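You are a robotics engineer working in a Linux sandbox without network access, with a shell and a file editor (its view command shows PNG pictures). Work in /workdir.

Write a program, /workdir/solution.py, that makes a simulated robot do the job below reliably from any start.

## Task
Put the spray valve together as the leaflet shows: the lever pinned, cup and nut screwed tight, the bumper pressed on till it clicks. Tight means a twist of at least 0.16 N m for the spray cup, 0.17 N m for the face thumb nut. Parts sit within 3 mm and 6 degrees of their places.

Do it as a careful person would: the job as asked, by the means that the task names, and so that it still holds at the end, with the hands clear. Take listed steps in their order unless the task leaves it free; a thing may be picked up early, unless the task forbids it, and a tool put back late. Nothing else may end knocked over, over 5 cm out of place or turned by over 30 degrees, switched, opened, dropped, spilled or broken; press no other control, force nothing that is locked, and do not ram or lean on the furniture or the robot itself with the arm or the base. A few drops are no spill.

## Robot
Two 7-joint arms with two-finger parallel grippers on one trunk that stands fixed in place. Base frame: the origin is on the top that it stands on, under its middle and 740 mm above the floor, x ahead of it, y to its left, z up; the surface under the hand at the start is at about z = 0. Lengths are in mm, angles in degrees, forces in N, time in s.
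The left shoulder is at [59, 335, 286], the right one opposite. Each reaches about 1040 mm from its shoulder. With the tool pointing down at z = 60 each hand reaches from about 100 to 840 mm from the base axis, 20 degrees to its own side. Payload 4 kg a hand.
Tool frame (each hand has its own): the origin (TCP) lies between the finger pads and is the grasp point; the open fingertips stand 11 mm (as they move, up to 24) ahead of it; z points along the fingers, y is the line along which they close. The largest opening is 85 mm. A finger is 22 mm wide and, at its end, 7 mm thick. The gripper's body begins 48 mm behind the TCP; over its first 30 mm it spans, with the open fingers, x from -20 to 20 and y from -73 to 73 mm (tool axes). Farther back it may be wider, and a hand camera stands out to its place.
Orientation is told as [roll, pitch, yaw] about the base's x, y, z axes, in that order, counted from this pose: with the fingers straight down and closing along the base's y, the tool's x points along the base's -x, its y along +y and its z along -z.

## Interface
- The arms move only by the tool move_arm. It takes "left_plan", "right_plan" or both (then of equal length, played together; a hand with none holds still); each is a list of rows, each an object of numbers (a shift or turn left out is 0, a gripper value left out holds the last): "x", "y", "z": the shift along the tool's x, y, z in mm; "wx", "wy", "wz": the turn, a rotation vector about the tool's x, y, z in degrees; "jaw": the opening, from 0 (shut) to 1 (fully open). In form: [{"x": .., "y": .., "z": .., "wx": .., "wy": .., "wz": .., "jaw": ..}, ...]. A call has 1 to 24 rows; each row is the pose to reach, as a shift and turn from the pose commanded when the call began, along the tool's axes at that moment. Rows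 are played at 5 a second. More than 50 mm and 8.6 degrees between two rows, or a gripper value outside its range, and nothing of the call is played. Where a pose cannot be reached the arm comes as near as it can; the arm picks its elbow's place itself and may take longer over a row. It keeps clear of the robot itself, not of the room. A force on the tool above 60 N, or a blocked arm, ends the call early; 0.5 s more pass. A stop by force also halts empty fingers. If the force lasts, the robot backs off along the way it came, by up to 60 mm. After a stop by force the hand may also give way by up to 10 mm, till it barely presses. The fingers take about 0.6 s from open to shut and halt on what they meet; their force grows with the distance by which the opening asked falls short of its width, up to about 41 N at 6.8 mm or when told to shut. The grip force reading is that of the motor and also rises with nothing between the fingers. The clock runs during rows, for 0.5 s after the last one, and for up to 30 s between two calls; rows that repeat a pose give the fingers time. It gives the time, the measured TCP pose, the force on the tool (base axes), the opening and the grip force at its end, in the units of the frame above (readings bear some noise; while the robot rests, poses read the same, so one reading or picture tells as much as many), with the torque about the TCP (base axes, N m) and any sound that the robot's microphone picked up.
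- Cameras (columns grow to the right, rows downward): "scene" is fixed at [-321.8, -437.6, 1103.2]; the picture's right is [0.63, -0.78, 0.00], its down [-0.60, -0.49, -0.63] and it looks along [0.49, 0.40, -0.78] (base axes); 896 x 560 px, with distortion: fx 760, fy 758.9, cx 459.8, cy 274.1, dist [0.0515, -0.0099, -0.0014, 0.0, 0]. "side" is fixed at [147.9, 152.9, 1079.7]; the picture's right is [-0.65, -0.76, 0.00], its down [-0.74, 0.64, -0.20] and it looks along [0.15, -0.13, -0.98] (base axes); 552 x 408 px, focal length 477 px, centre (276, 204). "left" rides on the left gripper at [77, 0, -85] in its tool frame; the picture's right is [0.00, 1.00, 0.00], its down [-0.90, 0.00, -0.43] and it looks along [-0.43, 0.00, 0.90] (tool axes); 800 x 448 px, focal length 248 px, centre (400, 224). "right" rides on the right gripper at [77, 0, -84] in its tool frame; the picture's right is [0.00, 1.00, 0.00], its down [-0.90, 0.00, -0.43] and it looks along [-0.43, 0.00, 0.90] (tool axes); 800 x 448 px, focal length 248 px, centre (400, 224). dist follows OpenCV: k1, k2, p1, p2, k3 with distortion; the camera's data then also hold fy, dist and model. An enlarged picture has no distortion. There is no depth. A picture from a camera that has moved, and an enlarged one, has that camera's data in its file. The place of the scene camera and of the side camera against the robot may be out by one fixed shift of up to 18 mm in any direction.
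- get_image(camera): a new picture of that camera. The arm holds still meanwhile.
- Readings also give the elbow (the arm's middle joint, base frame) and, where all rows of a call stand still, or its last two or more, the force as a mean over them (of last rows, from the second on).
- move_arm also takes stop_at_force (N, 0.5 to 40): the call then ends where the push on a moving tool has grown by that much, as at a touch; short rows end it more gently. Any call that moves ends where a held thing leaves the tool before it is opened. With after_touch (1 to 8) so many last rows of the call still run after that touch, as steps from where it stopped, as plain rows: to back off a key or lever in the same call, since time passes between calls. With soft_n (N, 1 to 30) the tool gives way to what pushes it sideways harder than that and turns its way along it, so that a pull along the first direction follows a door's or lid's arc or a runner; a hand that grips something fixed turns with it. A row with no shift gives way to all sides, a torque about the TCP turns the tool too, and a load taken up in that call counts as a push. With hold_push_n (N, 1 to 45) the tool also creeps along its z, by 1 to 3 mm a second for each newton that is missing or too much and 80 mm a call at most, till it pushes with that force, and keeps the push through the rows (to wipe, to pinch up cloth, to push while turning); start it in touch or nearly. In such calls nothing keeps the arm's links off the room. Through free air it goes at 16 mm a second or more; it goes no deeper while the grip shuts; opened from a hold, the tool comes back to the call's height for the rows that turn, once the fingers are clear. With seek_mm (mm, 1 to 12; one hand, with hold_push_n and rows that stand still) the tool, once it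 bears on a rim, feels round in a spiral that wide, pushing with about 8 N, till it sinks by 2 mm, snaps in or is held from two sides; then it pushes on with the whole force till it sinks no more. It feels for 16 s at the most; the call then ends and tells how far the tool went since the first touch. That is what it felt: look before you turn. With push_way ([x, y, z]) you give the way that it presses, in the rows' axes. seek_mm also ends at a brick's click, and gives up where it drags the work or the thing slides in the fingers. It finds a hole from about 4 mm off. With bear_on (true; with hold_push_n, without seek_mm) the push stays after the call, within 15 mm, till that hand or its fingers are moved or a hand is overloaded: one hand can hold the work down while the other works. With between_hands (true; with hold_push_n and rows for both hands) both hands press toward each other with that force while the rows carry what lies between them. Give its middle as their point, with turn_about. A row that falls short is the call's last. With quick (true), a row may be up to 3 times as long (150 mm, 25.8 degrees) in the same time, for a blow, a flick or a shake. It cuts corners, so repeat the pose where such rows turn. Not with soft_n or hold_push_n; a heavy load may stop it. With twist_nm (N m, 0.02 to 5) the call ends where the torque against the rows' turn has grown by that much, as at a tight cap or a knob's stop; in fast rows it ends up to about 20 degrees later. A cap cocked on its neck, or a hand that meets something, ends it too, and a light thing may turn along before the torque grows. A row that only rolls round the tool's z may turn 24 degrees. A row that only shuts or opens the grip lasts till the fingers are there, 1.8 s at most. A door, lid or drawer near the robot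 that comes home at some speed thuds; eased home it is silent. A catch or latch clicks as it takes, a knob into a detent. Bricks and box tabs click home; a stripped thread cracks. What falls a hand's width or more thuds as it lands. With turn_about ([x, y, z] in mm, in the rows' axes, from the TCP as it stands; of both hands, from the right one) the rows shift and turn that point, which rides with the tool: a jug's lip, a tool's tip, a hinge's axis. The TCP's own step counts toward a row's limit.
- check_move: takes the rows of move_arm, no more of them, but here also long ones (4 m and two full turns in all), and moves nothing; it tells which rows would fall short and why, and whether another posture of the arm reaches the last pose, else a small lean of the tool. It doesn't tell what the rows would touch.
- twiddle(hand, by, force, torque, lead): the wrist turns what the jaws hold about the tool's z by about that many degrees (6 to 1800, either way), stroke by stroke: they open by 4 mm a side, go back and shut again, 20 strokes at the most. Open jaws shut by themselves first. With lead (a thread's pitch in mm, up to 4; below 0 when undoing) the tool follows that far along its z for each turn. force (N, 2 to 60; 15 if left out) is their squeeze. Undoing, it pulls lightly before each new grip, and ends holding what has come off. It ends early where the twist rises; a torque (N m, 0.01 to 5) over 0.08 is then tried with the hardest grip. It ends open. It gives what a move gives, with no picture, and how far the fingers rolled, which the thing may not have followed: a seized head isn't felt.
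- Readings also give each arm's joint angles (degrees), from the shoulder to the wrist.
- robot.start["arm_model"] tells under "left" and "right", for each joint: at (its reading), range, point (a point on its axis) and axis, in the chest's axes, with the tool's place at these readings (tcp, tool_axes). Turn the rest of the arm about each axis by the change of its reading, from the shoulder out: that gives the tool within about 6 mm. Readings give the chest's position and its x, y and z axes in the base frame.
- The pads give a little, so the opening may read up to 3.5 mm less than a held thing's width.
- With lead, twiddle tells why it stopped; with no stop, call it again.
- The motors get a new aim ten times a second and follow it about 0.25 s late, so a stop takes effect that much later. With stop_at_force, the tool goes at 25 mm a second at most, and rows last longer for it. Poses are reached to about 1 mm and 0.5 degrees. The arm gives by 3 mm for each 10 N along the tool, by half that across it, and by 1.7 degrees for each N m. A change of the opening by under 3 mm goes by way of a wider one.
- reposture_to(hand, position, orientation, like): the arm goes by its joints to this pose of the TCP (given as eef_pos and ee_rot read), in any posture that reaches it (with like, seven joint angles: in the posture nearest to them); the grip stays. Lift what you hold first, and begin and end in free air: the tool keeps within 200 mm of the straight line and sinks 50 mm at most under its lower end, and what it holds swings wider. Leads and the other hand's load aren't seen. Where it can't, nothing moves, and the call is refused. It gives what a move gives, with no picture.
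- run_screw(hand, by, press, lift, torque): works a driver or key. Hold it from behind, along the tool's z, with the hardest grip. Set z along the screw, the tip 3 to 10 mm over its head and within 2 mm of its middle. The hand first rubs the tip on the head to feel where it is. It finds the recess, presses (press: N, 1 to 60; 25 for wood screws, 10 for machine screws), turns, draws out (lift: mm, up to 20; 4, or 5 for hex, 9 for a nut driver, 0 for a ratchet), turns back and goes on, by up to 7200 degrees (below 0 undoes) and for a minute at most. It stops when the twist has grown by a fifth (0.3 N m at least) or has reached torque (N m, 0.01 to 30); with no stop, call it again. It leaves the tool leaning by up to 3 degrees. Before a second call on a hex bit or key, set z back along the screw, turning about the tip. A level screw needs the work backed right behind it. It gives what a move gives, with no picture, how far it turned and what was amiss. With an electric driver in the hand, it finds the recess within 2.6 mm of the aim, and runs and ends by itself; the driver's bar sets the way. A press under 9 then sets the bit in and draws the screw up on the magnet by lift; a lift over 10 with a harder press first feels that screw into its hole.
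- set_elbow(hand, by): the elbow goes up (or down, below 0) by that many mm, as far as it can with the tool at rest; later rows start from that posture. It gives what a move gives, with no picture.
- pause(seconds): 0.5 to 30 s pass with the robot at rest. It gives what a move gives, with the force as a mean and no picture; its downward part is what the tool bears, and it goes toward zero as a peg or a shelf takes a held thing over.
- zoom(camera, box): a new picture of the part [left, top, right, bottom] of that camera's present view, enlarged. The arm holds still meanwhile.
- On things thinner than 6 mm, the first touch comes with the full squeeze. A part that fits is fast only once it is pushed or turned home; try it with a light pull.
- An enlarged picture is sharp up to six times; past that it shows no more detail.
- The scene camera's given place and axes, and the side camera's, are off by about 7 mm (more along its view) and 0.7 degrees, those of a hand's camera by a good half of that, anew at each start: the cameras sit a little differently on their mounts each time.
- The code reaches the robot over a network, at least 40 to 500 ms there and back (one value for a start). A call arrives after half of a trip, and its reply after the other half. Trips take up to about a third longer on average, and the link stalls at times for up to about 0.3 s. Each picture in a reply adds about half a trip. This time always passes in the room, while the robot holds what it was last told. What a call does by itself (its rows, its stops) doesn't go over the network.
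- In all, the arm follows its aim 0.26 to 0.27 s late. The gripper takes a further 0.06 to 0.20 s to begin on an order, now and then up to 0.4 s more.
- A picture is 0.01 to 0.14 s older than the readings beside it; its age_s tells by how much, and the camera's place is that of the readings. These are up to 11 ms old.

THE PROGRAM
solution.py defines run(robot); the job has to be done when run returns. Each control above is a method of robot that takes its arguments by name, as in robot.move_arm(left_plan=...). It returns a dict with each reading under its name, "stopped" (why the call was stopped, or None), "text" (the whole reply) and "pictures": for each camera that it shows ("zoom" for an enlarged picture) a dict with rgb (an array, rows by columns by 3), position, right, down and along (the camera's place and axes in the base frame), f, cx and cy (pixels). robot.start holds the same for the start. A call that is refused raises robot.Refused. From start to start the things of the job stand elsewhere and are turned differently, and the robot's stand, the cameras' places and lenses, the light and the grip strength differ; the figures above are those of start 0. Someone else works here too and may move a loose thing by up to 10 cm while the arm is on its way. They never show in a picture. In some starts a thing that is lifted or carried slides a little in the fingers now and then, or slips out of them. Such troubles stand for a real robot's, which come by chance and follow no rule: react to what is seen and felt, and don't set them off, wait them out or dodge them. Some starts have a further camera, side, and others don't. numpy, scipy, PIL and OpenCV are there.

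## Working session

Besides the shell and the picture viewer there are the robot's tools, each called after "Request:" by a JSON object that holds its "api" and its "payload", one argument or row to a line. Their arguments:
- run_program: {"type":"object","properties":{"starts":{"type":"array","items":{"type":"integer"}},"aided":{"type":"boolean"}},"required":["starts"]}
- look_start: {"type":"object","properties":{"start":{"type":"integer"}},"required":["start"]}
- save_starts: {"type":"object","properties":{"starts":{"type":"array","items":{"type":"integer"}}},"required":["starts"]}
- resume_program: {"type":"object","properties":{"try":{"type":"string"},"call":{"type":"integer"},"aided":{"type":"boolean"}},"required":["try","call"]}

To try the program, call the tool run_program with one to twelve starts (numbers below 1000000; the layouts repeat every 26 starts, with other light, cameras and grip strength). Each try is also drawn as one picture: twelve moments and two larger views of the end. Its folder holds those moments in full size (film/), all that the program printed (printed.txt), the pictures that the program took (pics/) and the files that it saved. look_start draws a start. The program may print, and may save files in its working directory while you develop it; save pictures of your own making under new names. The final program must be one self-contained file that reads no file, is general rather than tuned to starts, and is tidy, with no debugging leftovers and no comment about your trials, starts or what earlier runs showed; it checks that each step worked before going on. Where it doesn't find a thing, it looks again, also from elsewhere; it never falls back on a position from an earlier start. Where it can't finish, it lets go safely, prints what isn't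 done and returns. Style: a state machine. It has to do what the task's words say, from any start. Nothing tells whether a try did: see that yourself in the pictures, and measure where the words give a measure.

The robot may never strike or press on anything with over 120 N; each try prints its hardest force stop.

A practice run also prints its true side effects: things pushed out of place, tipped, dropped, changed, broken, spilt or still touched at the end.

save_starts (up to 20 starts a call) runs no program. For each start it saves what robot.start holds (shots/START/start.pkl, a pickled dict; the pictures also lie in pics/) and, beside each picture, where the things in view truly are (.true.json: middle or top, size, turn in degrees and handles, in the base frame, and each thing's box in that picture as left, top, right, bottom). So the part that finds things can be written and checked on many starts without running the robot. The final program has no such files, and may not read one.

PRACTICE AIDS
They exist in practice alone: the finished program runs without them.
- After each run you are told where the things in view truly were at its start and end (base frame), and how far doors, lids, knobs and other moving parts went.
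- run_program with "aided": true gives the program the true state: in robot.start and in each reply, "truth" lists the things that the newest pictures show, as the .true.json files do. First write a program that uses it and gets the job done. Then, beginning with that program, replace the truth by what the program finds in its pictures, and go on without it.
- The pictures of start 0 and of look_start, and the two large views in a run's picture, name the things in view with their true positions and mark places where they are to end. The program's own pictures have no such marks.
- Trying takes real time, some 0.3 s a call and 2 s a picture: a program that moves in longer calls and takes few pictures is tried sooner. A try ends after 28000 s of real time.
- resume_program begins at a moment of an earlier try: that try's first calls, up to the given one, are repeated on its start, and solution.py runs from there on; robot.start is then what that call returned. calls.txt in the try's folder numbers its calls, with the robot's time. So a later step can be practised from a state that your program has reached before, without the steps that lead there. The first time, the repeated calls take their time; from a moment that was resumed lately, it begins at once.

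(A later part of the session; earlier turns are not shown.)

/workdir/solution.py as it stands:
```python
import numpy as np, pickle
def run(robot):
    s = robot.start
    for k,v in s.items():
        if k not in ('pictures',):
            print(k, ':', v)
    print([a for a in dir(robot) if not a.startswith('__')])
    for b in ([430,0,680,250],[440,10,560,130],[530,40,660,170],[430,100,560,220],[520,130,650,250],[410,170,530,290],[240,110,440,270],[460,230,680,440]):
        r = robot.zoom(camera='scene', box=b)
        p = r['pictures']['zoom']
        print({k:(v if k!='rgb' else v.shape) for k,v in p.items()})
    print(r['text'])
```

View /workdir/runs/001_start0/pics/001_zoom.png

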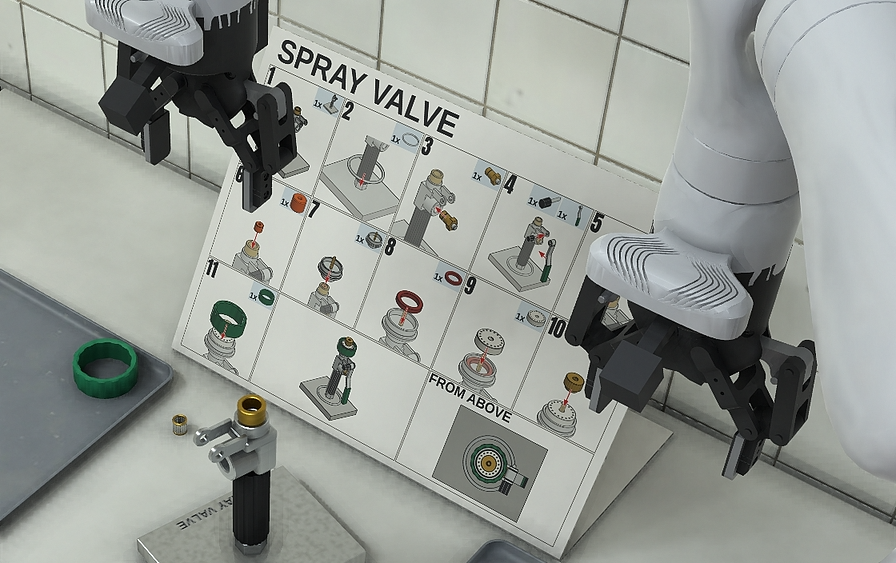

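View /workdir/runs/001_start0/pics/002_zoom.png

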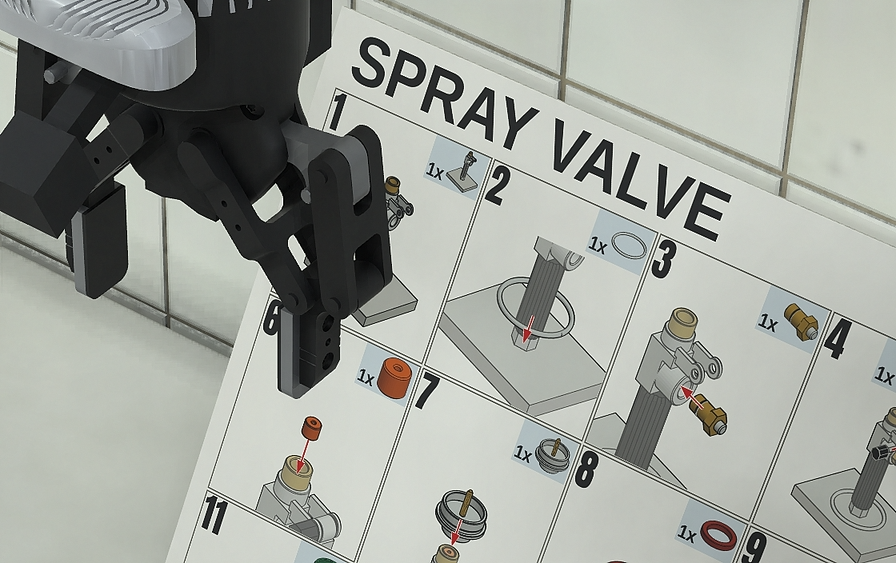

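View /workdir/runs/001_start0/pics/006_zoom.png

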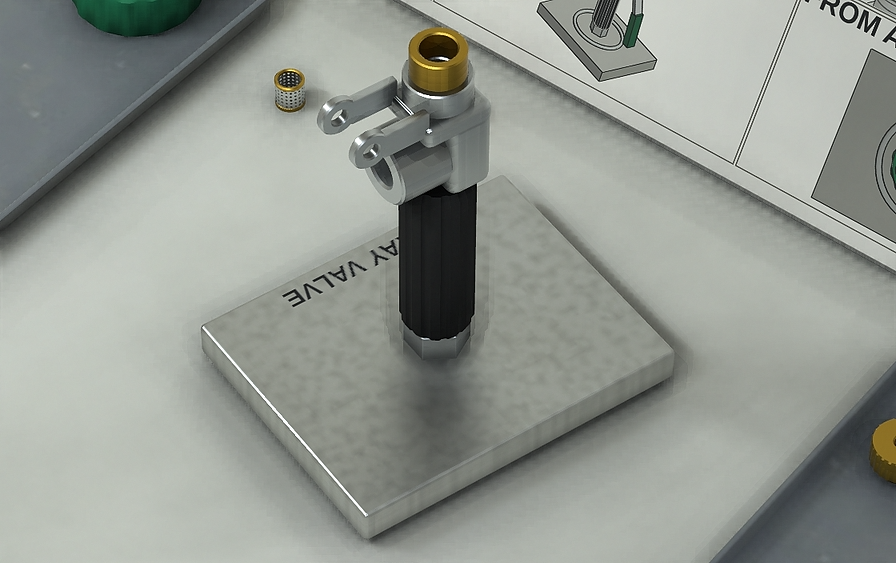

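View /workdir/runs/001_start0/pics/007_zoom.png

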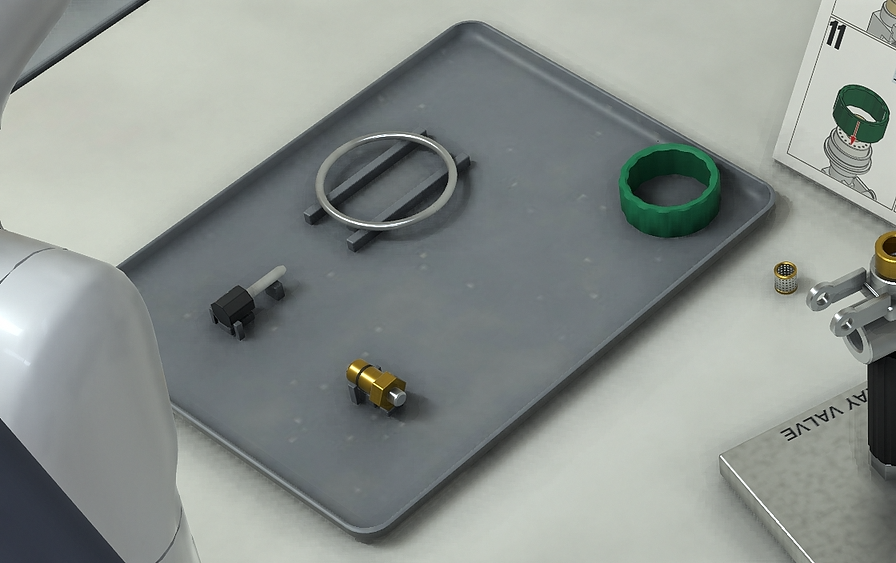

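View /workdir/runs/001_start0/pics/008_zoom.png

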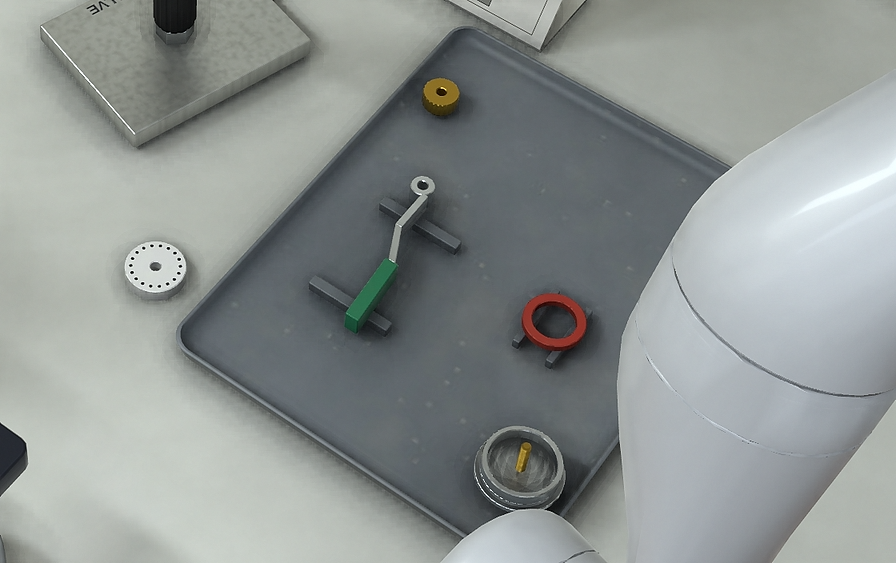

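```bash
cd /workdir; mkdir -p tools tmp; cat > tools/montage.py <<'EOF'
import sys, cv2, numpy as np
def montage(files, out, cols=2, w=None, labels=None):
    ims=[cv2.imread(f) if isinstance(f,str) else f for f in files]
    if w is None: w=max(i.shape[1] for i in ims)
    ims=[cv2.resize(i,(w,int(i.shape[0]*w/i.shape[1])),interpolation=cv2.INTER_AREA) for i in ims]
    h=max(i.shape[0] for i in ims)
    rows=(len(ims)+cols-1)//cols
    M=np.zeros((rows*h,cols*w,3),np.uint8)
    for k,i in enumerate(ims):
        i=i.copy()
        lab=labels[k] if labels else (files[k][-32:] if isinstance(files[k],str) else str(k))
        cv2.putText(i,lab,(4,14),cv2.FONT_HERSHEY_SIMPLEX,0.45,(0,255,255),1)
        M[(k//cols)*h:(k//cols)*h+i.shape[0],(k%cols)*w:(k%cols+1)*w]=i
    cv2.imwrite(out,M)
if __name__=='__main__':
    montage(sys.argv[4:],sys.argv[1],int(sys.argv[2]),int(sys.argv[3]))
EOF
python3 tools/montage.py tmp/m.png 3 640 shots/{1,2,3,4,5,6,7,8,9,10,11,12}/pics/000_scene.png
python3 - <<'EOF'
import pickle, json, glob
for s in range(13):
    d=pickle.load(open(f'shots/{s}/start.pkl','rb'))
    T={}
    for f in sorted(glob.glob(f'shots/{s}/pics/*.true.json')):
        for t in json.load(open(f))['things']:
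            T[(t['name'],tuple(t['centre']))]=t
    print('start',s, d['left_eef_pos'], d['right_eef_pos'], d['chest position'], list(d['pictures']), d['pictures']['scene']['position'])
    for k in sorted(T):
        t=T[k]; print('   ',t['name'].ljust(20),t['centre'],t['size'],t['yaw'],t['tilt'])
EOF
```

```text
start 0 [487.5, 239.8, 310.7] [425.6, -173.6, 350.4] [-0.1, -0.1, 285.7] ['scene', 'right', 'left', 'side'] [-321.8 -437.6 1103.2]
    face gasket          [380.0, -190.0, 15.0] [40.0, 40.0, 6.0] -90.0 0
    face thumb nut       [490.0, -33.0, 12.0] [25.0, 25.0, 16.0] -107.0 0
    flow restrictor      [541.0, 225.0, 5.0] [13.0, 13.0, 10.0] 80.0 0
    grey parts tray      [383.0, 459.0, 9.0] [260.0, 340.0, 18.0] -91.0 0
    grey parts tray      [390.0, -135.0, 7.0] [260.0, 340.0, 14.0] -90.0 0
    hold-open ring       [414.0, 519.0, 15.0] [84.0, 84.0, 5.0] -91.0 0
    mesh strainer        [502.0, 287.0, 7.0] [13.0, 13.0, 14.0] 71.0 0
    pivot pin            [299.0, 510.0, 18.0] [16.0, 16.0, 48.0] -91.0 90
    rubber bumper        [510.0, 381.0, 15.0] [59.0, 59.0, 22.0] -46.0 0
    spray cup            [274.0, -230.0, 27.0] [54.0, 54.0, 46.0] -7.0 0
    spray face           [261.0, 35.0, 6.0] [40.0, 40.0, 11.0] -53.0 0
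    spray valve body     [421.0, 144.0, 90.0] [150.0, 120.0, 180.0] 163.0 0
    spray valve leaflet  [672.0, 149.0, 133.0] [420.0, 193.0, 265.0] -90.0 0
    squeeze lever        [358.0, -79.0, 20.0] [35.0, 16.0, 121.0] -90.0 90
    valve cartridge      [291.0, 403.0, 19.0] [21.0, 21.0, 36.0] -1.0 90
start 1 [449.0, 98.4, 278.7] [456.0, -296.3, 353.2] [-0.1, -0.0, 285.9] ['scene', 'right', 'left', 'side'] [-557.   728.1  902.8]
    face gasket          [330.0, -440.0, 15.0] [40.0, 40.0, 6.0] -90.0 0
    face thumb nut       [476.0, -498.0, 12.0] [25.0, 25.0, 16.0] 169.0 0
    flow restrictor      [215.0, 309.0, 9.0] [13.0, 13.0, 10.0] 96.0 0
    grey parts tray      [309.0, 195.0, 9.0] [260.0, 340.0, 18.0] -92.0 0
    grey parts tray      [340.0, -385.0, 7.0] [260.0, 340.0, 14.0] -90.0 0
    hold-open ring       [341.0, 254.0, 15.0] [84.0, 84.0, 5.0] -92.0 0
    mesh strainer        [295.0, 397.0, 7.0] [13.0, 13.0, 14.0] -78.0 0
    pivot pin            [227.0, 248.0, 18.0] [16.0, 16.0, 48.0] -92.0 90
    rubber bumper        [420.0, -52.0, 11.0] [59.0, 59.0, 22.0] 62.0 0
    spray cup            [460.0, -189.0, 23.0] [54.0, 54.0, 46.0] 109.0 0
    spray face           [196.0, -229.0, 6.0] [40.0, 40.0, 11.0] 64.0 0
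    spray valve body     [236.0, -71.0, 90.0] [150.0, 120.0, 180.0] 107.0 0
    spray valve leaflet  [625.0, -90.0, 133.0] [420.0, 193.0, 265.0] -90.0 0
    squeeze lever        [308.0, -329.0, 20.0] [35.0, 16.0, 121.0] -90.0 90
    valve cartridge      [217.0, 141.0, 19.0] [21.0, 21.0, 36.0] -2.0 90
start 2 [387.5, 248.3, 367.0] [367.9, -78.7, 364.2] [0.0, -0.1, 285.6] ['scene', 'right', 'left', 'side'] [ 409.1 -680.   696.1]
    face gasket          [280.0, -290.0, 15.0] [40.0, 40.0, 6.0] -90.0 0
    face thumb nut       [373.0, -346.0, 12.0] [25.0, 25.0, 16.0] 147.0 0
    flow restrictor      [363.0, 256.0, 9.0] [13.0, 13.0, 10.0] -132.0 0
    grey parts tray      [290.0, -235.0, 7.0] [260.0, 340.0, 14.0] -90.0 0
    grey parts tray      [290.0, 355.0, 9.0] [260.0, 340.0, 18.0] -90.0 0
    hold-open ring       [320.0, 415.0, 15.0] [84.0, 84.0, 5.0] -90.0 0
    mesh strainer        [-5.0, 287.0, 7.0] [13.0, 13.0, 14.0] 33.0 0
    pivot pin            [206.0, 405.0, 18.0] [16.0, 16.0, 48.0] -90.0 90
    rubber bumper        [363.0, 159.0, 11.0] [59.0, 59.0, 22.0] -113.0 0
    spray cup            [230.0, -68.0, 23.0] [54.0, 54.0, 46.0] -164.0 0
    spray face           [379.0, 20.0, 6.0] [40.0, 40.0, 11.0] -76.0 0
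    spray valve body     [215.0, 94.0, 90.0] [150.0, 120.0, 180.0] -95.0 0
    spray valve leaflet  [573.0, 47.0, 133.0] [420.0, 193.0, 265.0] -90.0 0
    squeeze lever        [258.0, -179.0, 20.0] [35.0, 16.0, 121.0] -90.0 90
    valve cartridge      [199.0, 298.0, 19.0] [21.0, 21.0, 36.0] 0.0 90
start 3 [407.0, 214.2, 342.4] [414.8, -198.8, 367.7] [0.2, -0.1, 285.9] ['scene', 'right', 'left', 'side'] [138.3 778.3 769.8]
    face gasket          [380.0, -240.0, 15.0] [40.0, 40.0, 6.0] -90.0 0
    face thumb nut       [492.0, -26.0, 8.0] [25.0, 25.0, 16.0] -120.0 0
    flow restrictor      [260.0, 215.0, 5.0] [13.0, 13.0, 10.0] 118.0 0
    grey parts tray      [369.0, 432.0, 9.0] [260.0, 340.0, 18.0] -97.0 0
    grey parts tray      [390.0, -185.0, 7.0] [260.0, 340.0, 14.0] -90.0 0
    hold-open ring       [406.0, 488.0, 15.0] [84.0, 84.0, 5.0] -97.0 0
    mesh strainer        [287.0, 139.0, 7.0] [13.0, 13.0, 14.0] -94.0 0
    pivot pin            [292.0, 492.0, 18.0] [16.0, 16.0, 48.0] -97.0 90
    rubber bumper        [397.0, 248.0, 11.0] [59.0, 59.0, 22.0] -166.0 0
    spray cup            [473.0, -186.0, 27.0] [54.0, 54.0, 46.0] 116.0 0
    spray face           [256.0, -173.0, 10.0] [40.0, 40.0, 11.0] 8.0 0
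    spray valve body     [396.0, 88.0, 90.0] [150.0, 120.0, 180.0] -174.0 0
    spray valve leaflet  [672.0, 120.0, 133.0] [420.0, 193.0, 265.0] -90.0 0
    squeeze lever        [358.0, -129.0, 20.0] [35.0, 16.0, 121.0] -90.0 90
    valve cartridge      [272.0, 387.0, 19.0] [21.0, 21.0, 36.0] -7.0 90
start 4 [473.8, 266.3, 345.0] [361.3, -104.8, 368.0] [0.2, -0.1, 285.9] ['scene', 'right', 'left', 'side'] [116.2 826.2 695.7]
    face gasket          [331.0, -240.0, 15.0] [40.0, 40.0, 6.0] -90.0 0
    face thumb nut       [426.0, -1.0, 8.0] [25.0, 25.0, 16.0] 69.0 0
    flow restrictor      [170.0, 123.0, 5.0] [13.0, 13.0, 10.0] 36.0 0
    grey parts tray      [305.0, 411.0, 9.0] [260.0, 340.0, 18.0] -92.0 0
    grey parts tray      [341.0, -185.0, 7.0] [260.0, 340.0, 14.0] -90.0 0
    hold-open ring       [337.0, 470.0, 15.0] [84.0, 84.0, 5.0] -92.0 0
    mesh strainer        [167.0, 433.0, 11.0] [13.0, 13.0, 14.0] -127.0 0
    pivot pin            [222.0, 464.0, 18.0] [16.0, 16.0, 48.0] -92.0 90
    rubber bumper        [443.0, 118.0, 11.0] [59.0, 59.0, 22.0] 84.0 0
    spray cup            [155.0, -60.0, 24.0] [54.0, 54.0, 46.0] -4.0 2
    spray face           [279.0, -339.0, 6.0] [40.0, 40.0, 11.0] 84.0 0
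    spray valve body     [308.0, 110.0, 90.0] [150.0, 120.0, 180.0] -66.0 0
    spray valve leaflet  [625.0, 110.0, 133.0] [420.0, 193.0, 265.0] -90.0 0
    squeeze lever        [308.0, -129.0, 20.0] [35.0, 16.0, 121.0] -90.0 90
    valve cartridge      [212.0, 357.0, 19.0] [21.0, 21.0, 36.0] -2.0 90
start 5 [539.1, 67.0, 308.8] [450.2, -369.2, 301.7] [0.0, -0.1, 285.7] ['scene', 'right', 'left', 'side'] [413.  580.  858.5]
    face gasket          [380.0, -390.0, 15.0] [40.0, 40.0, 6.0] -90.0 0
    face thumb nut       [252.0, -180.0, 8.0] [25.0, 25.0, 16.0] -84.0 0
    flow restrictor      [537.0, 307.0, 5.0] [13.0, 13.0, 10.0] -34.0 0
    grey parts tray      [361.0, 295.0, 9.0] [260.0, 340.0, 18.0] -79.0 0
    grey parts tray      [390.0, -335.0, 7.0] [260.0, 340.0, 14.0] -90.0 0
    hold-open ring       [379.0, 359.0, 15.0] [84.0, 84.0, 5.0] -79.0 0
    mesh strainer        [360.0, 107.0, 7.0] [13.0, 13.0, 14.0] 166.0 0
    pivot pin            [269.0, 328.0, 18.0] [16.0, 16.0, 48.0] -79.0 90
    rubber bumper        [407.0, 260.0, 15.0] [59.0, 59.0, 22.0] 21.0 0
    spray cup            [168.0, -311.0, 23.0] [54.0, 54.0, 46.0] 23.0 0
    spray face           [519.0, 11.0, 6.0] [40.0, 40.0, 11.0] 60.0 0
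    spray valve body     [321.0, -44.0, 90.0] [150.0, 120.0, 180.0] 142.0 0
    spray valve leaflet  [675.0, -40.0, 133.0] [420.0, 193.0, 265.0] -90.0 0
    squeeze lever        [358.0, -279.0, 20.0] [35.0, 16.0, 121.0] -90.0 90
    valve cartridge      [283.0, 221.0, 19.0] [21.0, 21.0, 36.0] 11.0 90
start 6 [476.8, 260.6, 269.5] [426.9, -170.9, 268.8] [-0.1, -0.0, 285.7] ['scene', 'right', 'left', 'side'] [483.  739.8 755.2]
    face gasket          [333.0, -274.0, 15.0] [40.0, 40.0, 6.0] -77.0 0
    face thumb nut       [261.0, -45.0, 8.0] [25.0, 25.0, 16.0] 6.0 0
    flow restrictor      [174.0, 292.0, 9.0] [13.0, 13.0, 10.0] -109.0 0
    grey parts tray      [327.0, 393.0, 9.0] [260.0, 340.0, 18.0] -91.0 0
    grey parts tray      [330.0, -218.0, 7.0] [260.0, 340.0, 14.0] -77.0 0
    hold-open ring       [358.0, 453.0, 15.0] [84.0, 84.0, 5.0] -91.0 0
    mesh strainer        [531.0, 400.0, 7.0] [13.0, 13.0, 14.0] 152.0 0
    pivot pin            [244.0, 445.0, 18.0] [16.0, 16.0, 48.0] -91.0 90
    rubber bumper        [418.0, 183.0, 11.0] [59.0, 59.0, 22.0] -43.0 0
    spray cup            [195.0, -270.0, 27.0] [54.0, 54.0, 46.0] -128.0 0
    spray face           [451.0, 14.0, 6.0] [40.0, 40.0, 11.0] 62.0 0
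    spray valve body     [249.0, 106.0, 90.0] [150.0, 120.0, 180.0] -146.0 0
    spray valve leaflet  [625.0, 110.0, 133.0] [420.0, 193.0, 265.0] -90.0 0
    squeeze lever        [286.0, -172.0, 20.0] [35.0, 16.0, 121.0] -77.0 90
    valve cartridge      [235.0, 337.0, 19.0] [21.0, 21.0, 36.0] -1.0 90
start 7 [459.2, -23.9, 378.2] [435.0, -443.2, 268.5] [-0.1, 0.1, 285.7] ['scene', 'right', 'left', 'side'] [354.5 640.4 778.3]
    face gasket          [330.0, -390.0, 15.0] [40.0, 40.0, 6.0] -90.0 0
    face thumb nut       [251.0, -448.0, 12.0] [25.0, 25.0, 16.0] -176.0 0
    flow restrictor      [379.0, 216.0, 9.0] [13.0, 13.0, 10.0] 71.0 0
    grey parts tray      [340.0, -335.0, 7.0] [260.0, 340.0, 14.0] -90.0 0
    hold-open ring       [349.0, 277.0, 15.0] [84.0, 84.0, 5.0] -85.0 0
    mesh strainer        [257.0, 202.0, 11.0] [13.0, 13.0, 14.0] 147.0 0
    pivot pin            [236.0, 258.0, 18.0] [16.0, 16.0, 48.0] -85.0 90
    rubber bumper        [436.0, -54.0, 11.0] [59.0, 59.0, 22.0] 16.0 0
    spray cup            [483.0, -407.0, 27.0] [54.0, 54.0, 46.0] -53.0 0
    spray face           [426.0, -172.0, 6.0] [40.0, 40.0, 11.0] 100.0 0
    spray valve body     [163.0, -68.0, 90.0] [150.0, 120.0, 180.0] -123.0 0
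    spray valve leaflet  [625.0, -40.0, 133.0] [420.0, 193.0, 265.0] -90.0 0
    squeeze lever        [308.0, -279.0, 20.0] [35.0, 16.0, 121.0] -90.0 90
    valve cartridge      [238.0, 150.0, 19.0] [21.0, 21.0, 36.0] 5.0 90
start 8 [444.3, 118.1, 272.4] [497.2, -220.1, 296.3] [-0.1, -0.1, 285.9] ['scene', 'right', 'left', 'side'] [426.1 654.3 705.8]
    face gasket          [379.0, -416.0, 15.0] [40.0, 40.0, 6.0] -91.0 0
    face thumb nut       [352.0, -100.0, 8.0] [25.0, 25.0, 16.0] 0.0 0
    flow restrictor      [522.0, 298.0, 9.0] [13.0, 13.0, 10.0] -98.0 0
    grey parts tray      [389.0, -362.0, 7.0] [260.0, 340.0, 14.0] -91.0 0
    grey parts tray      [390.0, 255.0, 9.0] [260.0, 340.0, 18.0] -90.0 0
    hold-open ring       [420.0, 315.0, 15.0] [84.0, 84.0, 5.0] -90.0 0
    mesh strainer        [196.0, 165.0, 7.0] [13.0, 13.0, 14.0] -151.0 0
    pivot pin            [306.0, 305.0, 18.0] [16.0, 16.0, 48.0] -90.0 90
    rubber bumper        [302.0, -4.0, 11.0] [59.0, 59.0, 22.0] 23.0 0
    spray cup            [291.0, -170.0, 23.0] [54.0, 54.0, 46.0] -19.0 0
    spray face           [526.0, -184.0, 6.0] [40.0, 40.0, 11.0] -10.0 0
    spray valve body     [495.0, 14.0, 90.0] [150.0, 120.0, 180.0] -95.0 0
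    spray valve leaflet  [675.0, -40.0, 133.0] [420.0, 193.0, 265.0] -90.0 0
    squeeze lever        [358.0, -306.0, 20.0] [35.0, 16.0, 121.0] -91.0 90
    valve cartridge      [299.0, 198.0, 19.0] [21.0, 21.0, 36.0] 0.0 90
start 9 [355.1, 124.1, 363.8] [477.9, -258.6, 272.6] [-0.0, 0.0, 285.9] ['scene', 'right', 'left', 'side'] [108.5 774.8 697.3]
    face gasket          [380.0, -340.0, 15.0] [40.0, 40.0, 6.0] -90.0 0
    face thumb nut       [464.0, 83.0, 8.0] [25.0, 25.0, 16.0] 167.0 0
    flow restrictor      [408.0, 446.0, 5.0] [13.0, 13.0, 10.0] 67.0 0
    grey parts tray      [390.0, -285.0, 7.0] [260.0, 340.0, 14.0] -90.0 0
    grey parts tray      [390.0, 305.0, 9.0] [260.0, 340.0, 18.0] -90.0 0
    hold-open ring       [420.0, 365.0, 15.0] [84.0, 84.0, 5.0] -90.0 0
    mesh strainer        [503.0, 27.0, 7.0] [13.0, 13.0, 14.0] -126.0 0
    pivot pin            [306.0, 355.0, 18.0] [16.0, 16.0, 48.0] -90.0 90
    rubber bumper        [524.0, 386.0, 15.0] [59.0, 59.0, 22.0] -133.0 0
    spray cup            [478.0, -345.0, 27.0] [54.0, 54.0, 46.0] 101.0 0
    spray face           [469.0, -44.0, 6.0] [40.0, 40.0, 11.0] -84.0 0
    spray valve body     [282.0, 35.0, 90.0] [150.0, 120.0, 180.0] -48.0 0
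    spray valve leaflet  [675.0, 10.0, 133.0] [420.0, 193.0, 265.0] -90.0 0
    squeeze lever        [358.0, -229.0, 20.0] [35.0, 16.0, 121.0] -90.0 90
    valve cartridge      [299.0, 248.0, 19.0] [21.0, 21.0, 36.0] 0.0 90
start 10 [427.1, 169.9, 295.7] [428.2, -168.1, 350.0] [-0.0, 0.0, 285.8] ['scene', 'right', 'left', 'side'] [-203.9 -410.4  861. ]
    face gasket          [330.0, -240.0, 15.0] [40.0, 40.0, 6.0] -90.0 0
    face thumb nut       [144.0, 116.0, 8.0] [25.0, 25.0, 16.0] -3.0 0
    flow restrictor      [190.0, 191.0, 5.0] [13.0, 13.0, 10.0] -125.0 0
    grey parts tray      [304.0, 395.0, 9.0] [260.0, 340.0, 18.0] -89.0 0
    grey parts tray      [340.0, -185.0, 7.0] [260.0, 340.0, 14.0] -90.0 0
    hold-open ring       [333.0, 455.0, 15.0] [84.0, 84.0, 5.0] -89.0 0
    mesh strainer        [218.0, 282.0, 11.0] [13.0, 13.0, 14.0] 120.0 0
    pivot pin            [219.0, 444.0, 18.0] [16.0, 16.0, 48.0] -89.0 90
    rubber bumper        [438.0, 318.0, 15.0] [59.0, 59.0, 22.0] -93.0 0
    spray cup            [247.0, -212.0, 27.0] [54.0, 54.0, 46.0] -105.0 0
    spray face           [310.0, -359.0, 6.0] [40.0, 40.0, 11.0] 57.0 0
    spray valve body     [397.0, 96.0, 90.0] [150.0, 120.0, 180.0] -173.0 0
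    spray valve leaflet  [604.0, 192.0, 133.0] [420.0, 193.0, 265.0] -91.0 0
    squeeze lever        [307.0, -129.0, 20.0] [35.0, 16.0, 121.0] -90.0 90
    valve cartridge      [214.0, 336.0, 19.0] [21.0, 21.0, 36.0] 1.0 90
start 11 [417.0, 193.9, 307.1] [361.0, -105.2, 363.8] [0.1, -0.2, 286.0] ['scene', 'right', 'left', 'side'] [ 223.  -632.3  813.4]
    face gasket          [384.0, -272.0, 15.0] [40.0, 40.0, 6.0] -90.0 0
    face thumb nut       [456.0, -142.0, 12.0] [25.0, 25.0, 16.0] 71.0 0
    flow restrictor      [108.0, 220.0, 5.0] [13.0, 13.0, 10.0] 71.0 0
    grey parts tray      [390.0, 355.0, 9.0] [260.0, 340.0, 18.0] -90.0 0
    grey parts tray      [394.0, -217.0, 7.0] [260.0, 340.0, 14.0] -90.0 0
    hold-open ring       [420.0, 415.0, 15.0] [84.0, 84.0, 5.0] -90.0 0
    mesh strainer        [291.0, 237.0, 11.0] [13.0, 13.0, 14.0] -147.0 0
    pivot pin            [306.0, 405.0, 18.0] [16.0, 16.0, 48.0] -90.0 90
    rubber bumper        [502.0, 79.0, 11.0] [59.0, 59.0, 22.0] 115.0 0
    spray cup            [208.0, -95.0, 24.0] [54.0, 54.0, 46.0] -167.0 2
    spray face           [532.0, -235.0, 10.0] [40.0, 40.0, 11.0] -40.0 0
    spray valve body     [309.0, 59.0, 90.0] [150.0, 120.0, 180.0] 101.0 0
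    spray valve leaflet  [675.0, 60.0, 133.0] [420.0, 193.0, 265.0] -90.0 0
    squeeze lever        [361.0, -161.0, 20.0] [35.0, 16.0, 121.0] -90.0 90
    valve cartridge      [299.0, 298.0, 19.0] [21.0, 21.0, 36.0] 0.0 90
start 12 [426.3, 172.4, 320.0] [426.9, -170.8, 351.3] [-0.1, 0.1, 285.7] ['scene', 'right', 'left', 'side'] [ -41.3 -267.7  954.9]
    face gasket          [380.0, -190.0, 15.0] [40.0, 40.0, 6.0] -90.0 0
    face thumb nut       [514.0, -132.0, 12.0] [25.0, 25.0, 16.0] 178.0 0
    flow restrictor      [258.0, 226.0, 5.0] [13.0, 13.0, 10.0] -10.0 0
    grey parts tray      [390.0, -135.0, 7.0] [260.0, 340.0, 14.0] -90.0 0
    hold-open ring       [412.0, 562.0, 15.0] [84.0, 84.0, 5.0] -98.0 0
    mesh strainer        [299.0, 154.0, 7.0] [13.0, 13.0, 14.0] -110.0 0
    pivot pin            [298.0, 567.0, 18.0] [16.0, 16.0, 48.0] -98.0 90
    rubber bumper        [358.0, 284.0, 11.0] [59.0, 59.0, 22.0] -155.0 0
    spray cup            [241.0, -243.0, 27.0] [54.0, 54.0, 46.0] 16.0 0
    spray face           [300.0, 67.0, 6.0] [40.0, 40.0, 11.0] 162.0 0
    spray valve body     [468.0, 110.0, 90.0] [150.0, 120.0, 180.0] -107.0 0
    spray valve leaflet  [675.0, 160.0, 133.0] [420.0, 193.0, 265.0] -90.0 0
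    squeeze lever        [357.0, -79.0, 20.0] [35.0, 16.0, 121.0] -90.0 90
    valve cartridge      [277.0, 462.0, 19.0] [21.0, 21.0, 36.0] -8.0 90
```

View /workdir/tmp/m.png

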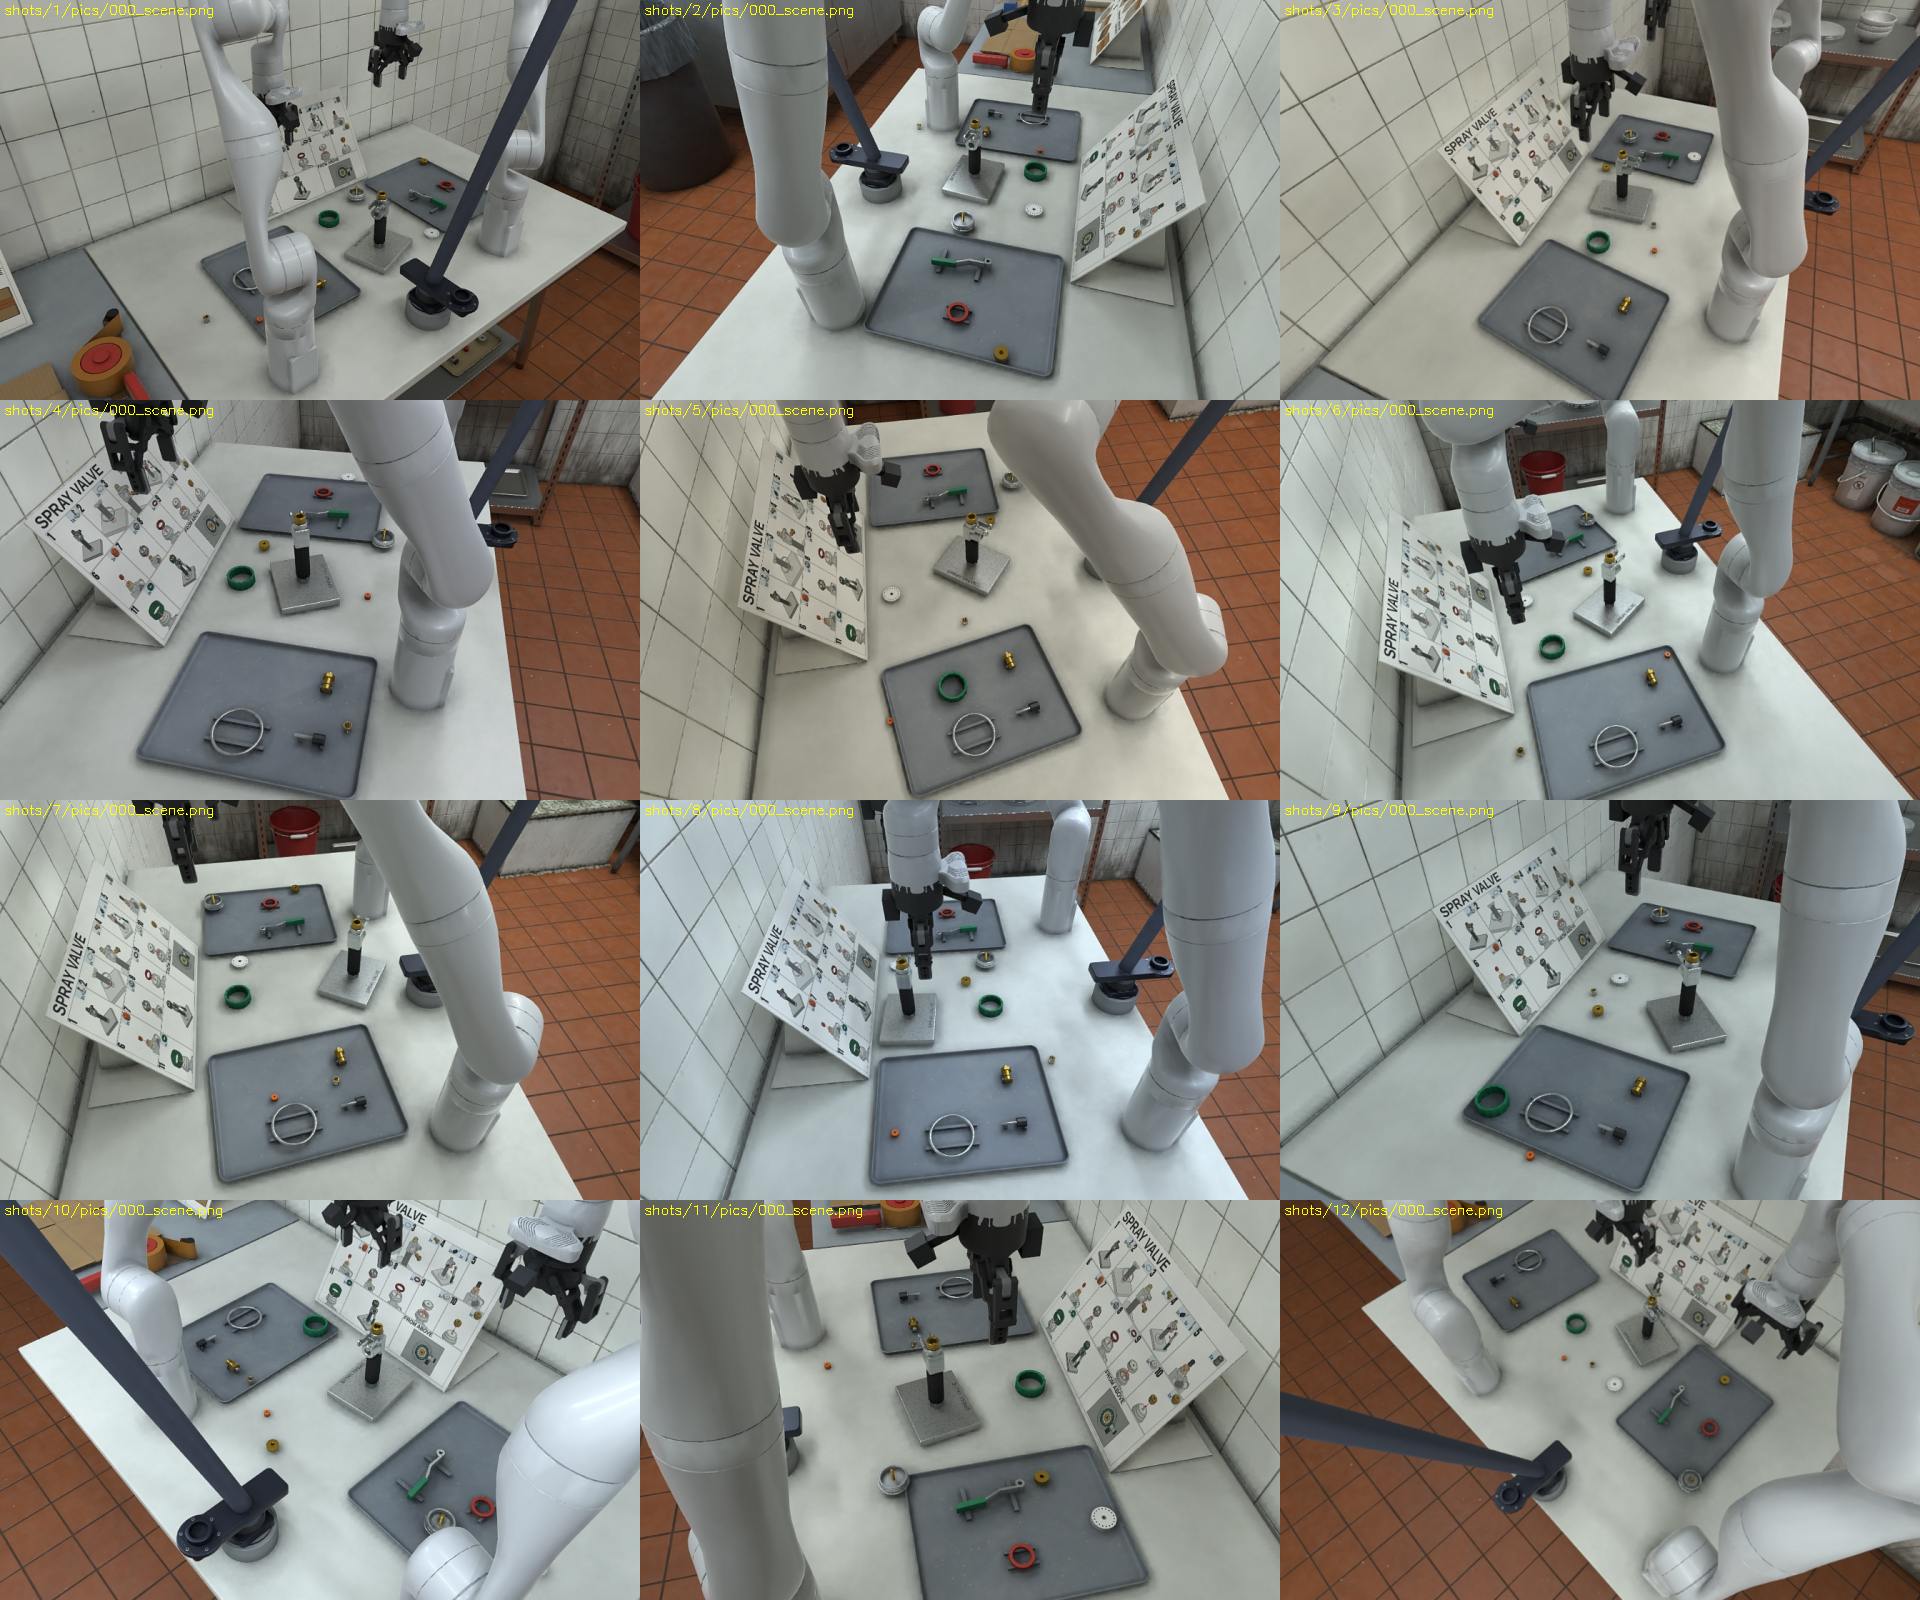

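```bash
cd /workdir; cat > tools/lib0.py <<'EOF'
import numpy as np, time
from scipy.spatial.transform import Rotation as Rot, Slerp
R0 = np.diag([-1.0, 1.0, -1.0])
def rpy2R(e): return Rot.from_euler('xyz', e, degrees=True).as_matrix() @ R0
def R2rpy(R): return Rot.from_matrix(R @ R0.T).as_euler('xyz', degrees=True)
def Rz(a): return Rot.from_euler('z', a, degrees=True).as_matrix()
def Ry(a): return Rot.from_euler('y', a, degrees=True).as_matrix()
def Rx(a): return Rot.from_euler('x', a, degrees=True).as_matrix()
def unit(v):
    v = np.asarray(v, float); return v / np.linalg.norm(v)
CAM_T = np.array([77.0, 0, -85]); CAM_A = np.radians(25.5)
CAM_R = np.array([[0, 1, 0], [-np.cos(CAM_A), 0, -np.sin(CAM_A)], [-np.sin(CAM_A), 0, np.cos(CAM_A)]]).T
class Bot:
    def __init__(s, robot):
        s.r = robot; s.last = robot.start; s.truth = {}
        s.note(robot.start)
    def note(s, rep):
        if 'left_eef_pos' in rep: s.last = rep
        for t in rep.get('truth', []) or []: s.truth[t['name']] = t
        return rep
    def pose(s, h): return np.array(s.last[h + '_eef_pos'], float), rpy2R(s.last[h + '_ee_rot'])
    def rows(s, h, wps, jaw=None, step=45, astep=8):
        p0, Ra = s.pose(h); out = []; pp, RR = p0, Ra
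        for p, R in wps:
            p = np.asarray(p, float)
            rv = Rot.from_matrix(RR.T @ R).as_rotvec()
            n = max(1, int(np.ceil(max(np.linalg.norm(p - pp) / step, np.degrees(np.linalg.norm(rv)) / astep))))
            for i in range(1, n + 1):
                out.append((pp + (p - pp) * i / n, RR @ Rot.from_rotvec(rv * i / n).as_matrix()))
            pp, RR = p, R
        return out
    def rel(s, h, poses, jaw=None):
        p0, Ra = s.pose(h); out = []
        for p, R in poses:
            d = Ra.T @ (p - p0); w = np.degrees(Rot.from_matrix(Ra.T @ R).as_rotvec())
            row = dict(x=float(d[0]), y=float(d[1]), z=float(d[2]), wx=float(w[0]), wy=float(w[1]), wz=float(w[2]))
            if jaw is not None: row['jaw'] = float(jaw)
            out.append(row)
        return out
    def go(s, h, p, R, jaw=None, step=45, astep=8, **kw):
        poses = s.rows(h, [(p, R)], step=step, astep=astep)
        while poses:
            t = time.time()
            rep = s.note(s.r.move_arm(**{h + '_plan': s.rel(h, poses[:24], jaw)}, **kw)); poses = poses[24:]
            if rep['stopped']: print('stopped:', rep['stopped']); break
        q, Q = s.pose(h)
        print('go', h, np.round(p, 1), 'err', np.round(q - p, 2), np.round(np.degrees(Rot.from_matrix(Q @ R.T).as_rotvec()), 2), 'F', rep[h + '_contact_force'], 'w', rep[h + '_gripper_width'], rep[h + '_grasp_force'], 't', rep['time_s'], 'q', rep[h+'_joint angles'])
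        return rep
    def cam_pose(s, eye, target, up=(0, 0, 1)):
        z = unit(np.asarray(target, float) - eye); x = unit(np.cross(up, z)); y = np.cross(z, x)
        R = np.stack([x, y, z], 1) @ CAM_R.T
        return np.asarray(eye, float) - R @ CAM_T, R
    def zoom_at(s, h, X, mag=4):
        p, R = s.pose(h); c = (R @ CAM_R).T @ (np.asarray(X, float) - p - R @ CAM_T)
        u, v = 400 + 248.1 * c[0] / c[2], 224 + 248.1 * c[1] / c[2]
        w, hh = 400 / mag, 224 / mag
        u = np.clip(u, w, 800 - w); v = np.clip(v, hh, 448 - hh)
        return s.note(s.r.zoom(camera=h, box=[int(round(u - w)), int(round(v - hh)), int(round(u + w)), int(round(v + hh))]))
EOF
cat > tmp/e.py <<'EOF'
def run(robot):
    b = Bot(robot)
    t=time.time()
    r = b.go('right', np.array([425.,-250,350]), R0)
    print('dt',time.time()-t, r.keys(), r.get('pictures',{}).keys()); print(r['text'])
    # leaflet
    p,R = b.cam_pose(np.array([430.,149,330]), [672,149,133])
    b.go('left', p, R)
    t=time.time()
    r = robot.get_image(camera='left'); print('dt',time.time()-t, r.keys()); print(r['text'])
    p,R = b.cam_pose(np.array([430.,149,400]), [600,149,0])
    b.go('left', p, R)
    r = robot.get_image(camera='left')
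    for X in ([672,149,133],[700,290,190],[700,150,190],[700,10,190],[665,290,120],[665,150,120],[665,10,120],[620,150,50],[620,10,50],[620,290,50]):
        b.zoom_at('left', X, 6)
EOF
cat tools/lib0.py tmp/e.py > solution.py
```

```text
(no output)
```

Request:
{"api": "run_program", "payload": {
  "starts": [0],
  "aided": true
}}

```text
start 0: the program ran to its end; ended at 5 s after 15 calls; force stops 0; side effects: none; picture: runs/003_start0/film.png
truly, at the start (base frame, mm): spray valve body middle [421.0, 144.0, 90.0], turned 163.0 degrees; hold-open ring middle [414.0, 519.0, 15.0], turned -91.0 degrees; valve cartridge middle [291.0, 403.0, 19.0], turned -1.0 degrees; squeeze lever middle [358.0, -79.0, 20.0], turned -90.0 degrees; pivot pin middle [299.0, 510.0, 18.0], turned -91.0 degrees; mesh strainer middle [502.0, 287.0, 7.0], turned 71.0 degrees; flow restrictor middle [541.0, 225.0, 5.0], turned 80.0 degrees; face gasket middle [380.0, -190.0, 15.0], turned -90.0 degrees; spray face middle [261.0, 35.0, 6.0], turned -53.0 degrees; spray cup middle [274.0, -230.0, 27.0], turned -7.0 degrees; face thumb nut middle [490.0, -33.0, 12.0], turned -107.0 degrees; rubber bumper middle [510.0, 381.0, 15.0], turned -46.0 degrees; spray valve leaflet middle [672.0, 149.0, 133.0], turned -90.0 degrees; grey parts tray middle [390.0, -135.0, 7.0], turned -90.0 degrees; grey parts tray middle [383.0, 459.0, 9.0], turned -91.0 degrees
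truly, at the end (base frame, mm): spray valve body middle [421.0, 144.0, 90.0], turned 163.0 degrees; hold-open ring middle [414.0, 519.0, 15.0], turned -91.0 degrees; valve cartridge middle [291.0, 403.0, 19.0], turned -1.0 degrees; squeeze lever middle [358.0, -79.0, 20.0], turned -90.0 degrees; pivot pin middle [299.0, 510.0, 18.0], turned -91.0 degrees; mesh strainer middle [502.0, 287.0, 7.0], turned 71.0 degrees; flow restrictor middle [541.0, 225.0, 5.0], turned 80.0 degrees; face gasket middle [380.0, -190.0, 15.0], turned -90.0 degrees; spray face middle [261.0, 35.0, 6.0], turned -53.0 degrees; spray cup middle [274.0, -230.0, 27.0], turned -7.0 degrees; face thumb nut middle [490.0, -33.0, 12.0], turned -107.0 degrees; rubber bumper middle [510.0, 381.0, 15.0], turned -46.0 degrees; spray valve leaflet middle [672.0, 149.0, 133.0], turned -90.0 degrees; grey parts tray middle [390.0, -135.0, 7.0], turned -90.0 degrees
go right [ 425. -250.  350.] err [-1.6 -1.3 -0.7] [ 0.2 -0.1  0.1] F [-0.4, -0.7, -0.4] w 85.4 0.0 t 1.1 q [-28.9, 13.7, -51.8, 88.5, 10.6, 82.8, 156.7]
dt 0.8527176380157471 dict_keys(['stopped', 'text', 'time_s', 'left_eef_pos', 'left_ee_rot', 'left_contact_force', 'left_torque', 'left_gripper_width', 'left_grasp_force', 'left_joint angles', 'left_elbow', 'right_eef_pos', 'right_ee_rot', 'right_contact_force', 'right_torque', 'right_gripper_width', 'right_grasp_force', 'right_joint angles', 'right_elbow', "right joints allow a turn about the tool's z of", 'chest position', 'chest axes', 'truth', 'pictures']) dict_keys([])
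time_s: 1.1
left_eef_pos: [487.5, 239.6, 310.6]
left_ee_rot: [0.0, 0.0, 0.1]
left_contact_force: [0.6, -0.9, -0.4]
left_torque: [0.02, -0.01, 0.01]
left_gripper_width: 85.3
left_grasp_force: 0.1
left_joint angles: [-15.3, 22.6, -40.2, 83.2, 14.6, 79.5, 154.6]
left_elbow: [210.4, 375.2, 675.9]
right_eef_pos: [423.4, -251.3, 349.3]
right_ee_rot: [0.2, -0.1, 0.1]
right_contact_force: [-0.4, -0.7, -0.4]
right_torque: [0.03, -0.03, -0.02]
right_gripper_width: 85.4
right_grasp_force: 0.0
right_joint angles: [-28.9, 13.7, -51.8, 88.5, 10.6, 82.8, 156.7]
right_elbow: [139.2, -381.6, 696.8]
right joints allow a turn about the tool's z of: [340.0, -70.0]
chest position: [-0.1, -0.1, 285.7]
chest axes: [[1.0, 0.0, 0.0], [0.0, 1.0, 0.0], [0.0, 0.0, 1.0]]
go left [536.  149.  286.2] err [-0.48 -0.2   0.44] [ 0.27  0.25 -0.07] F [0.1, -0.1, -0.5] w 85.3 0.1 t 2.4 q [-0.4, 17.7, -36.7, 98.8, 32.4, 49.4, 129.4]
dt 1.0902528762817383 dict_keys(['stopped', 'text', 'taken', 'truth', 'pictures'])
taken
go left [503.3 149.  311.8] err [ 0.74 -0.2   0.15] [-0.4  -0.37 -0.18] F [-0.7, 0.4, 0.1] w 85.3 0.0 t 4.0 q [-1.6, 30.2, -40.3, 72.3, 17.5, 85.6, 143.7]
```

```bash
cd /workdir; ls runs/003_start0/pics; python3 tools/montage.py tmp/m.png 2 800 runs/003_start0/pics/00[1-9]*.png runs/003_start0/pics/01*.png; cat runs/003_start0/pics/005*.json
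```

```text
000_left.json
000_left.png
000_right.json
000_right.png
000_scene.json
000_scene.png
000_side.json
000_side.png
003_left.json
003_left.png
005_left.json
005_left.png
006_zoom.json
006_zoom.png
007_zoom.json
007_zoom.png
008_zoom.json
008_zoom.png
009_zoom.json
009_zoom.png
010_zoom.json
010_zoom.png
011_zoom.json
011_zoom.png
012_zoom.json
012_zoom.png
013_zoom.json
013_zoom.png
014_zoom.json
014_zoom.png
015_zoom.json
015_zoom.png
{"position": [430.0, 149.6, 399.5], "right": [0.0036, 1.0, -0.0076], "down": [0.9181, -0.0003, 0.3963], "along": [0.3963, -0.0085, -0.9181], "f": 248.1, "cx": 400.0, "cy": 224.0, "age_s": 0.037}
```

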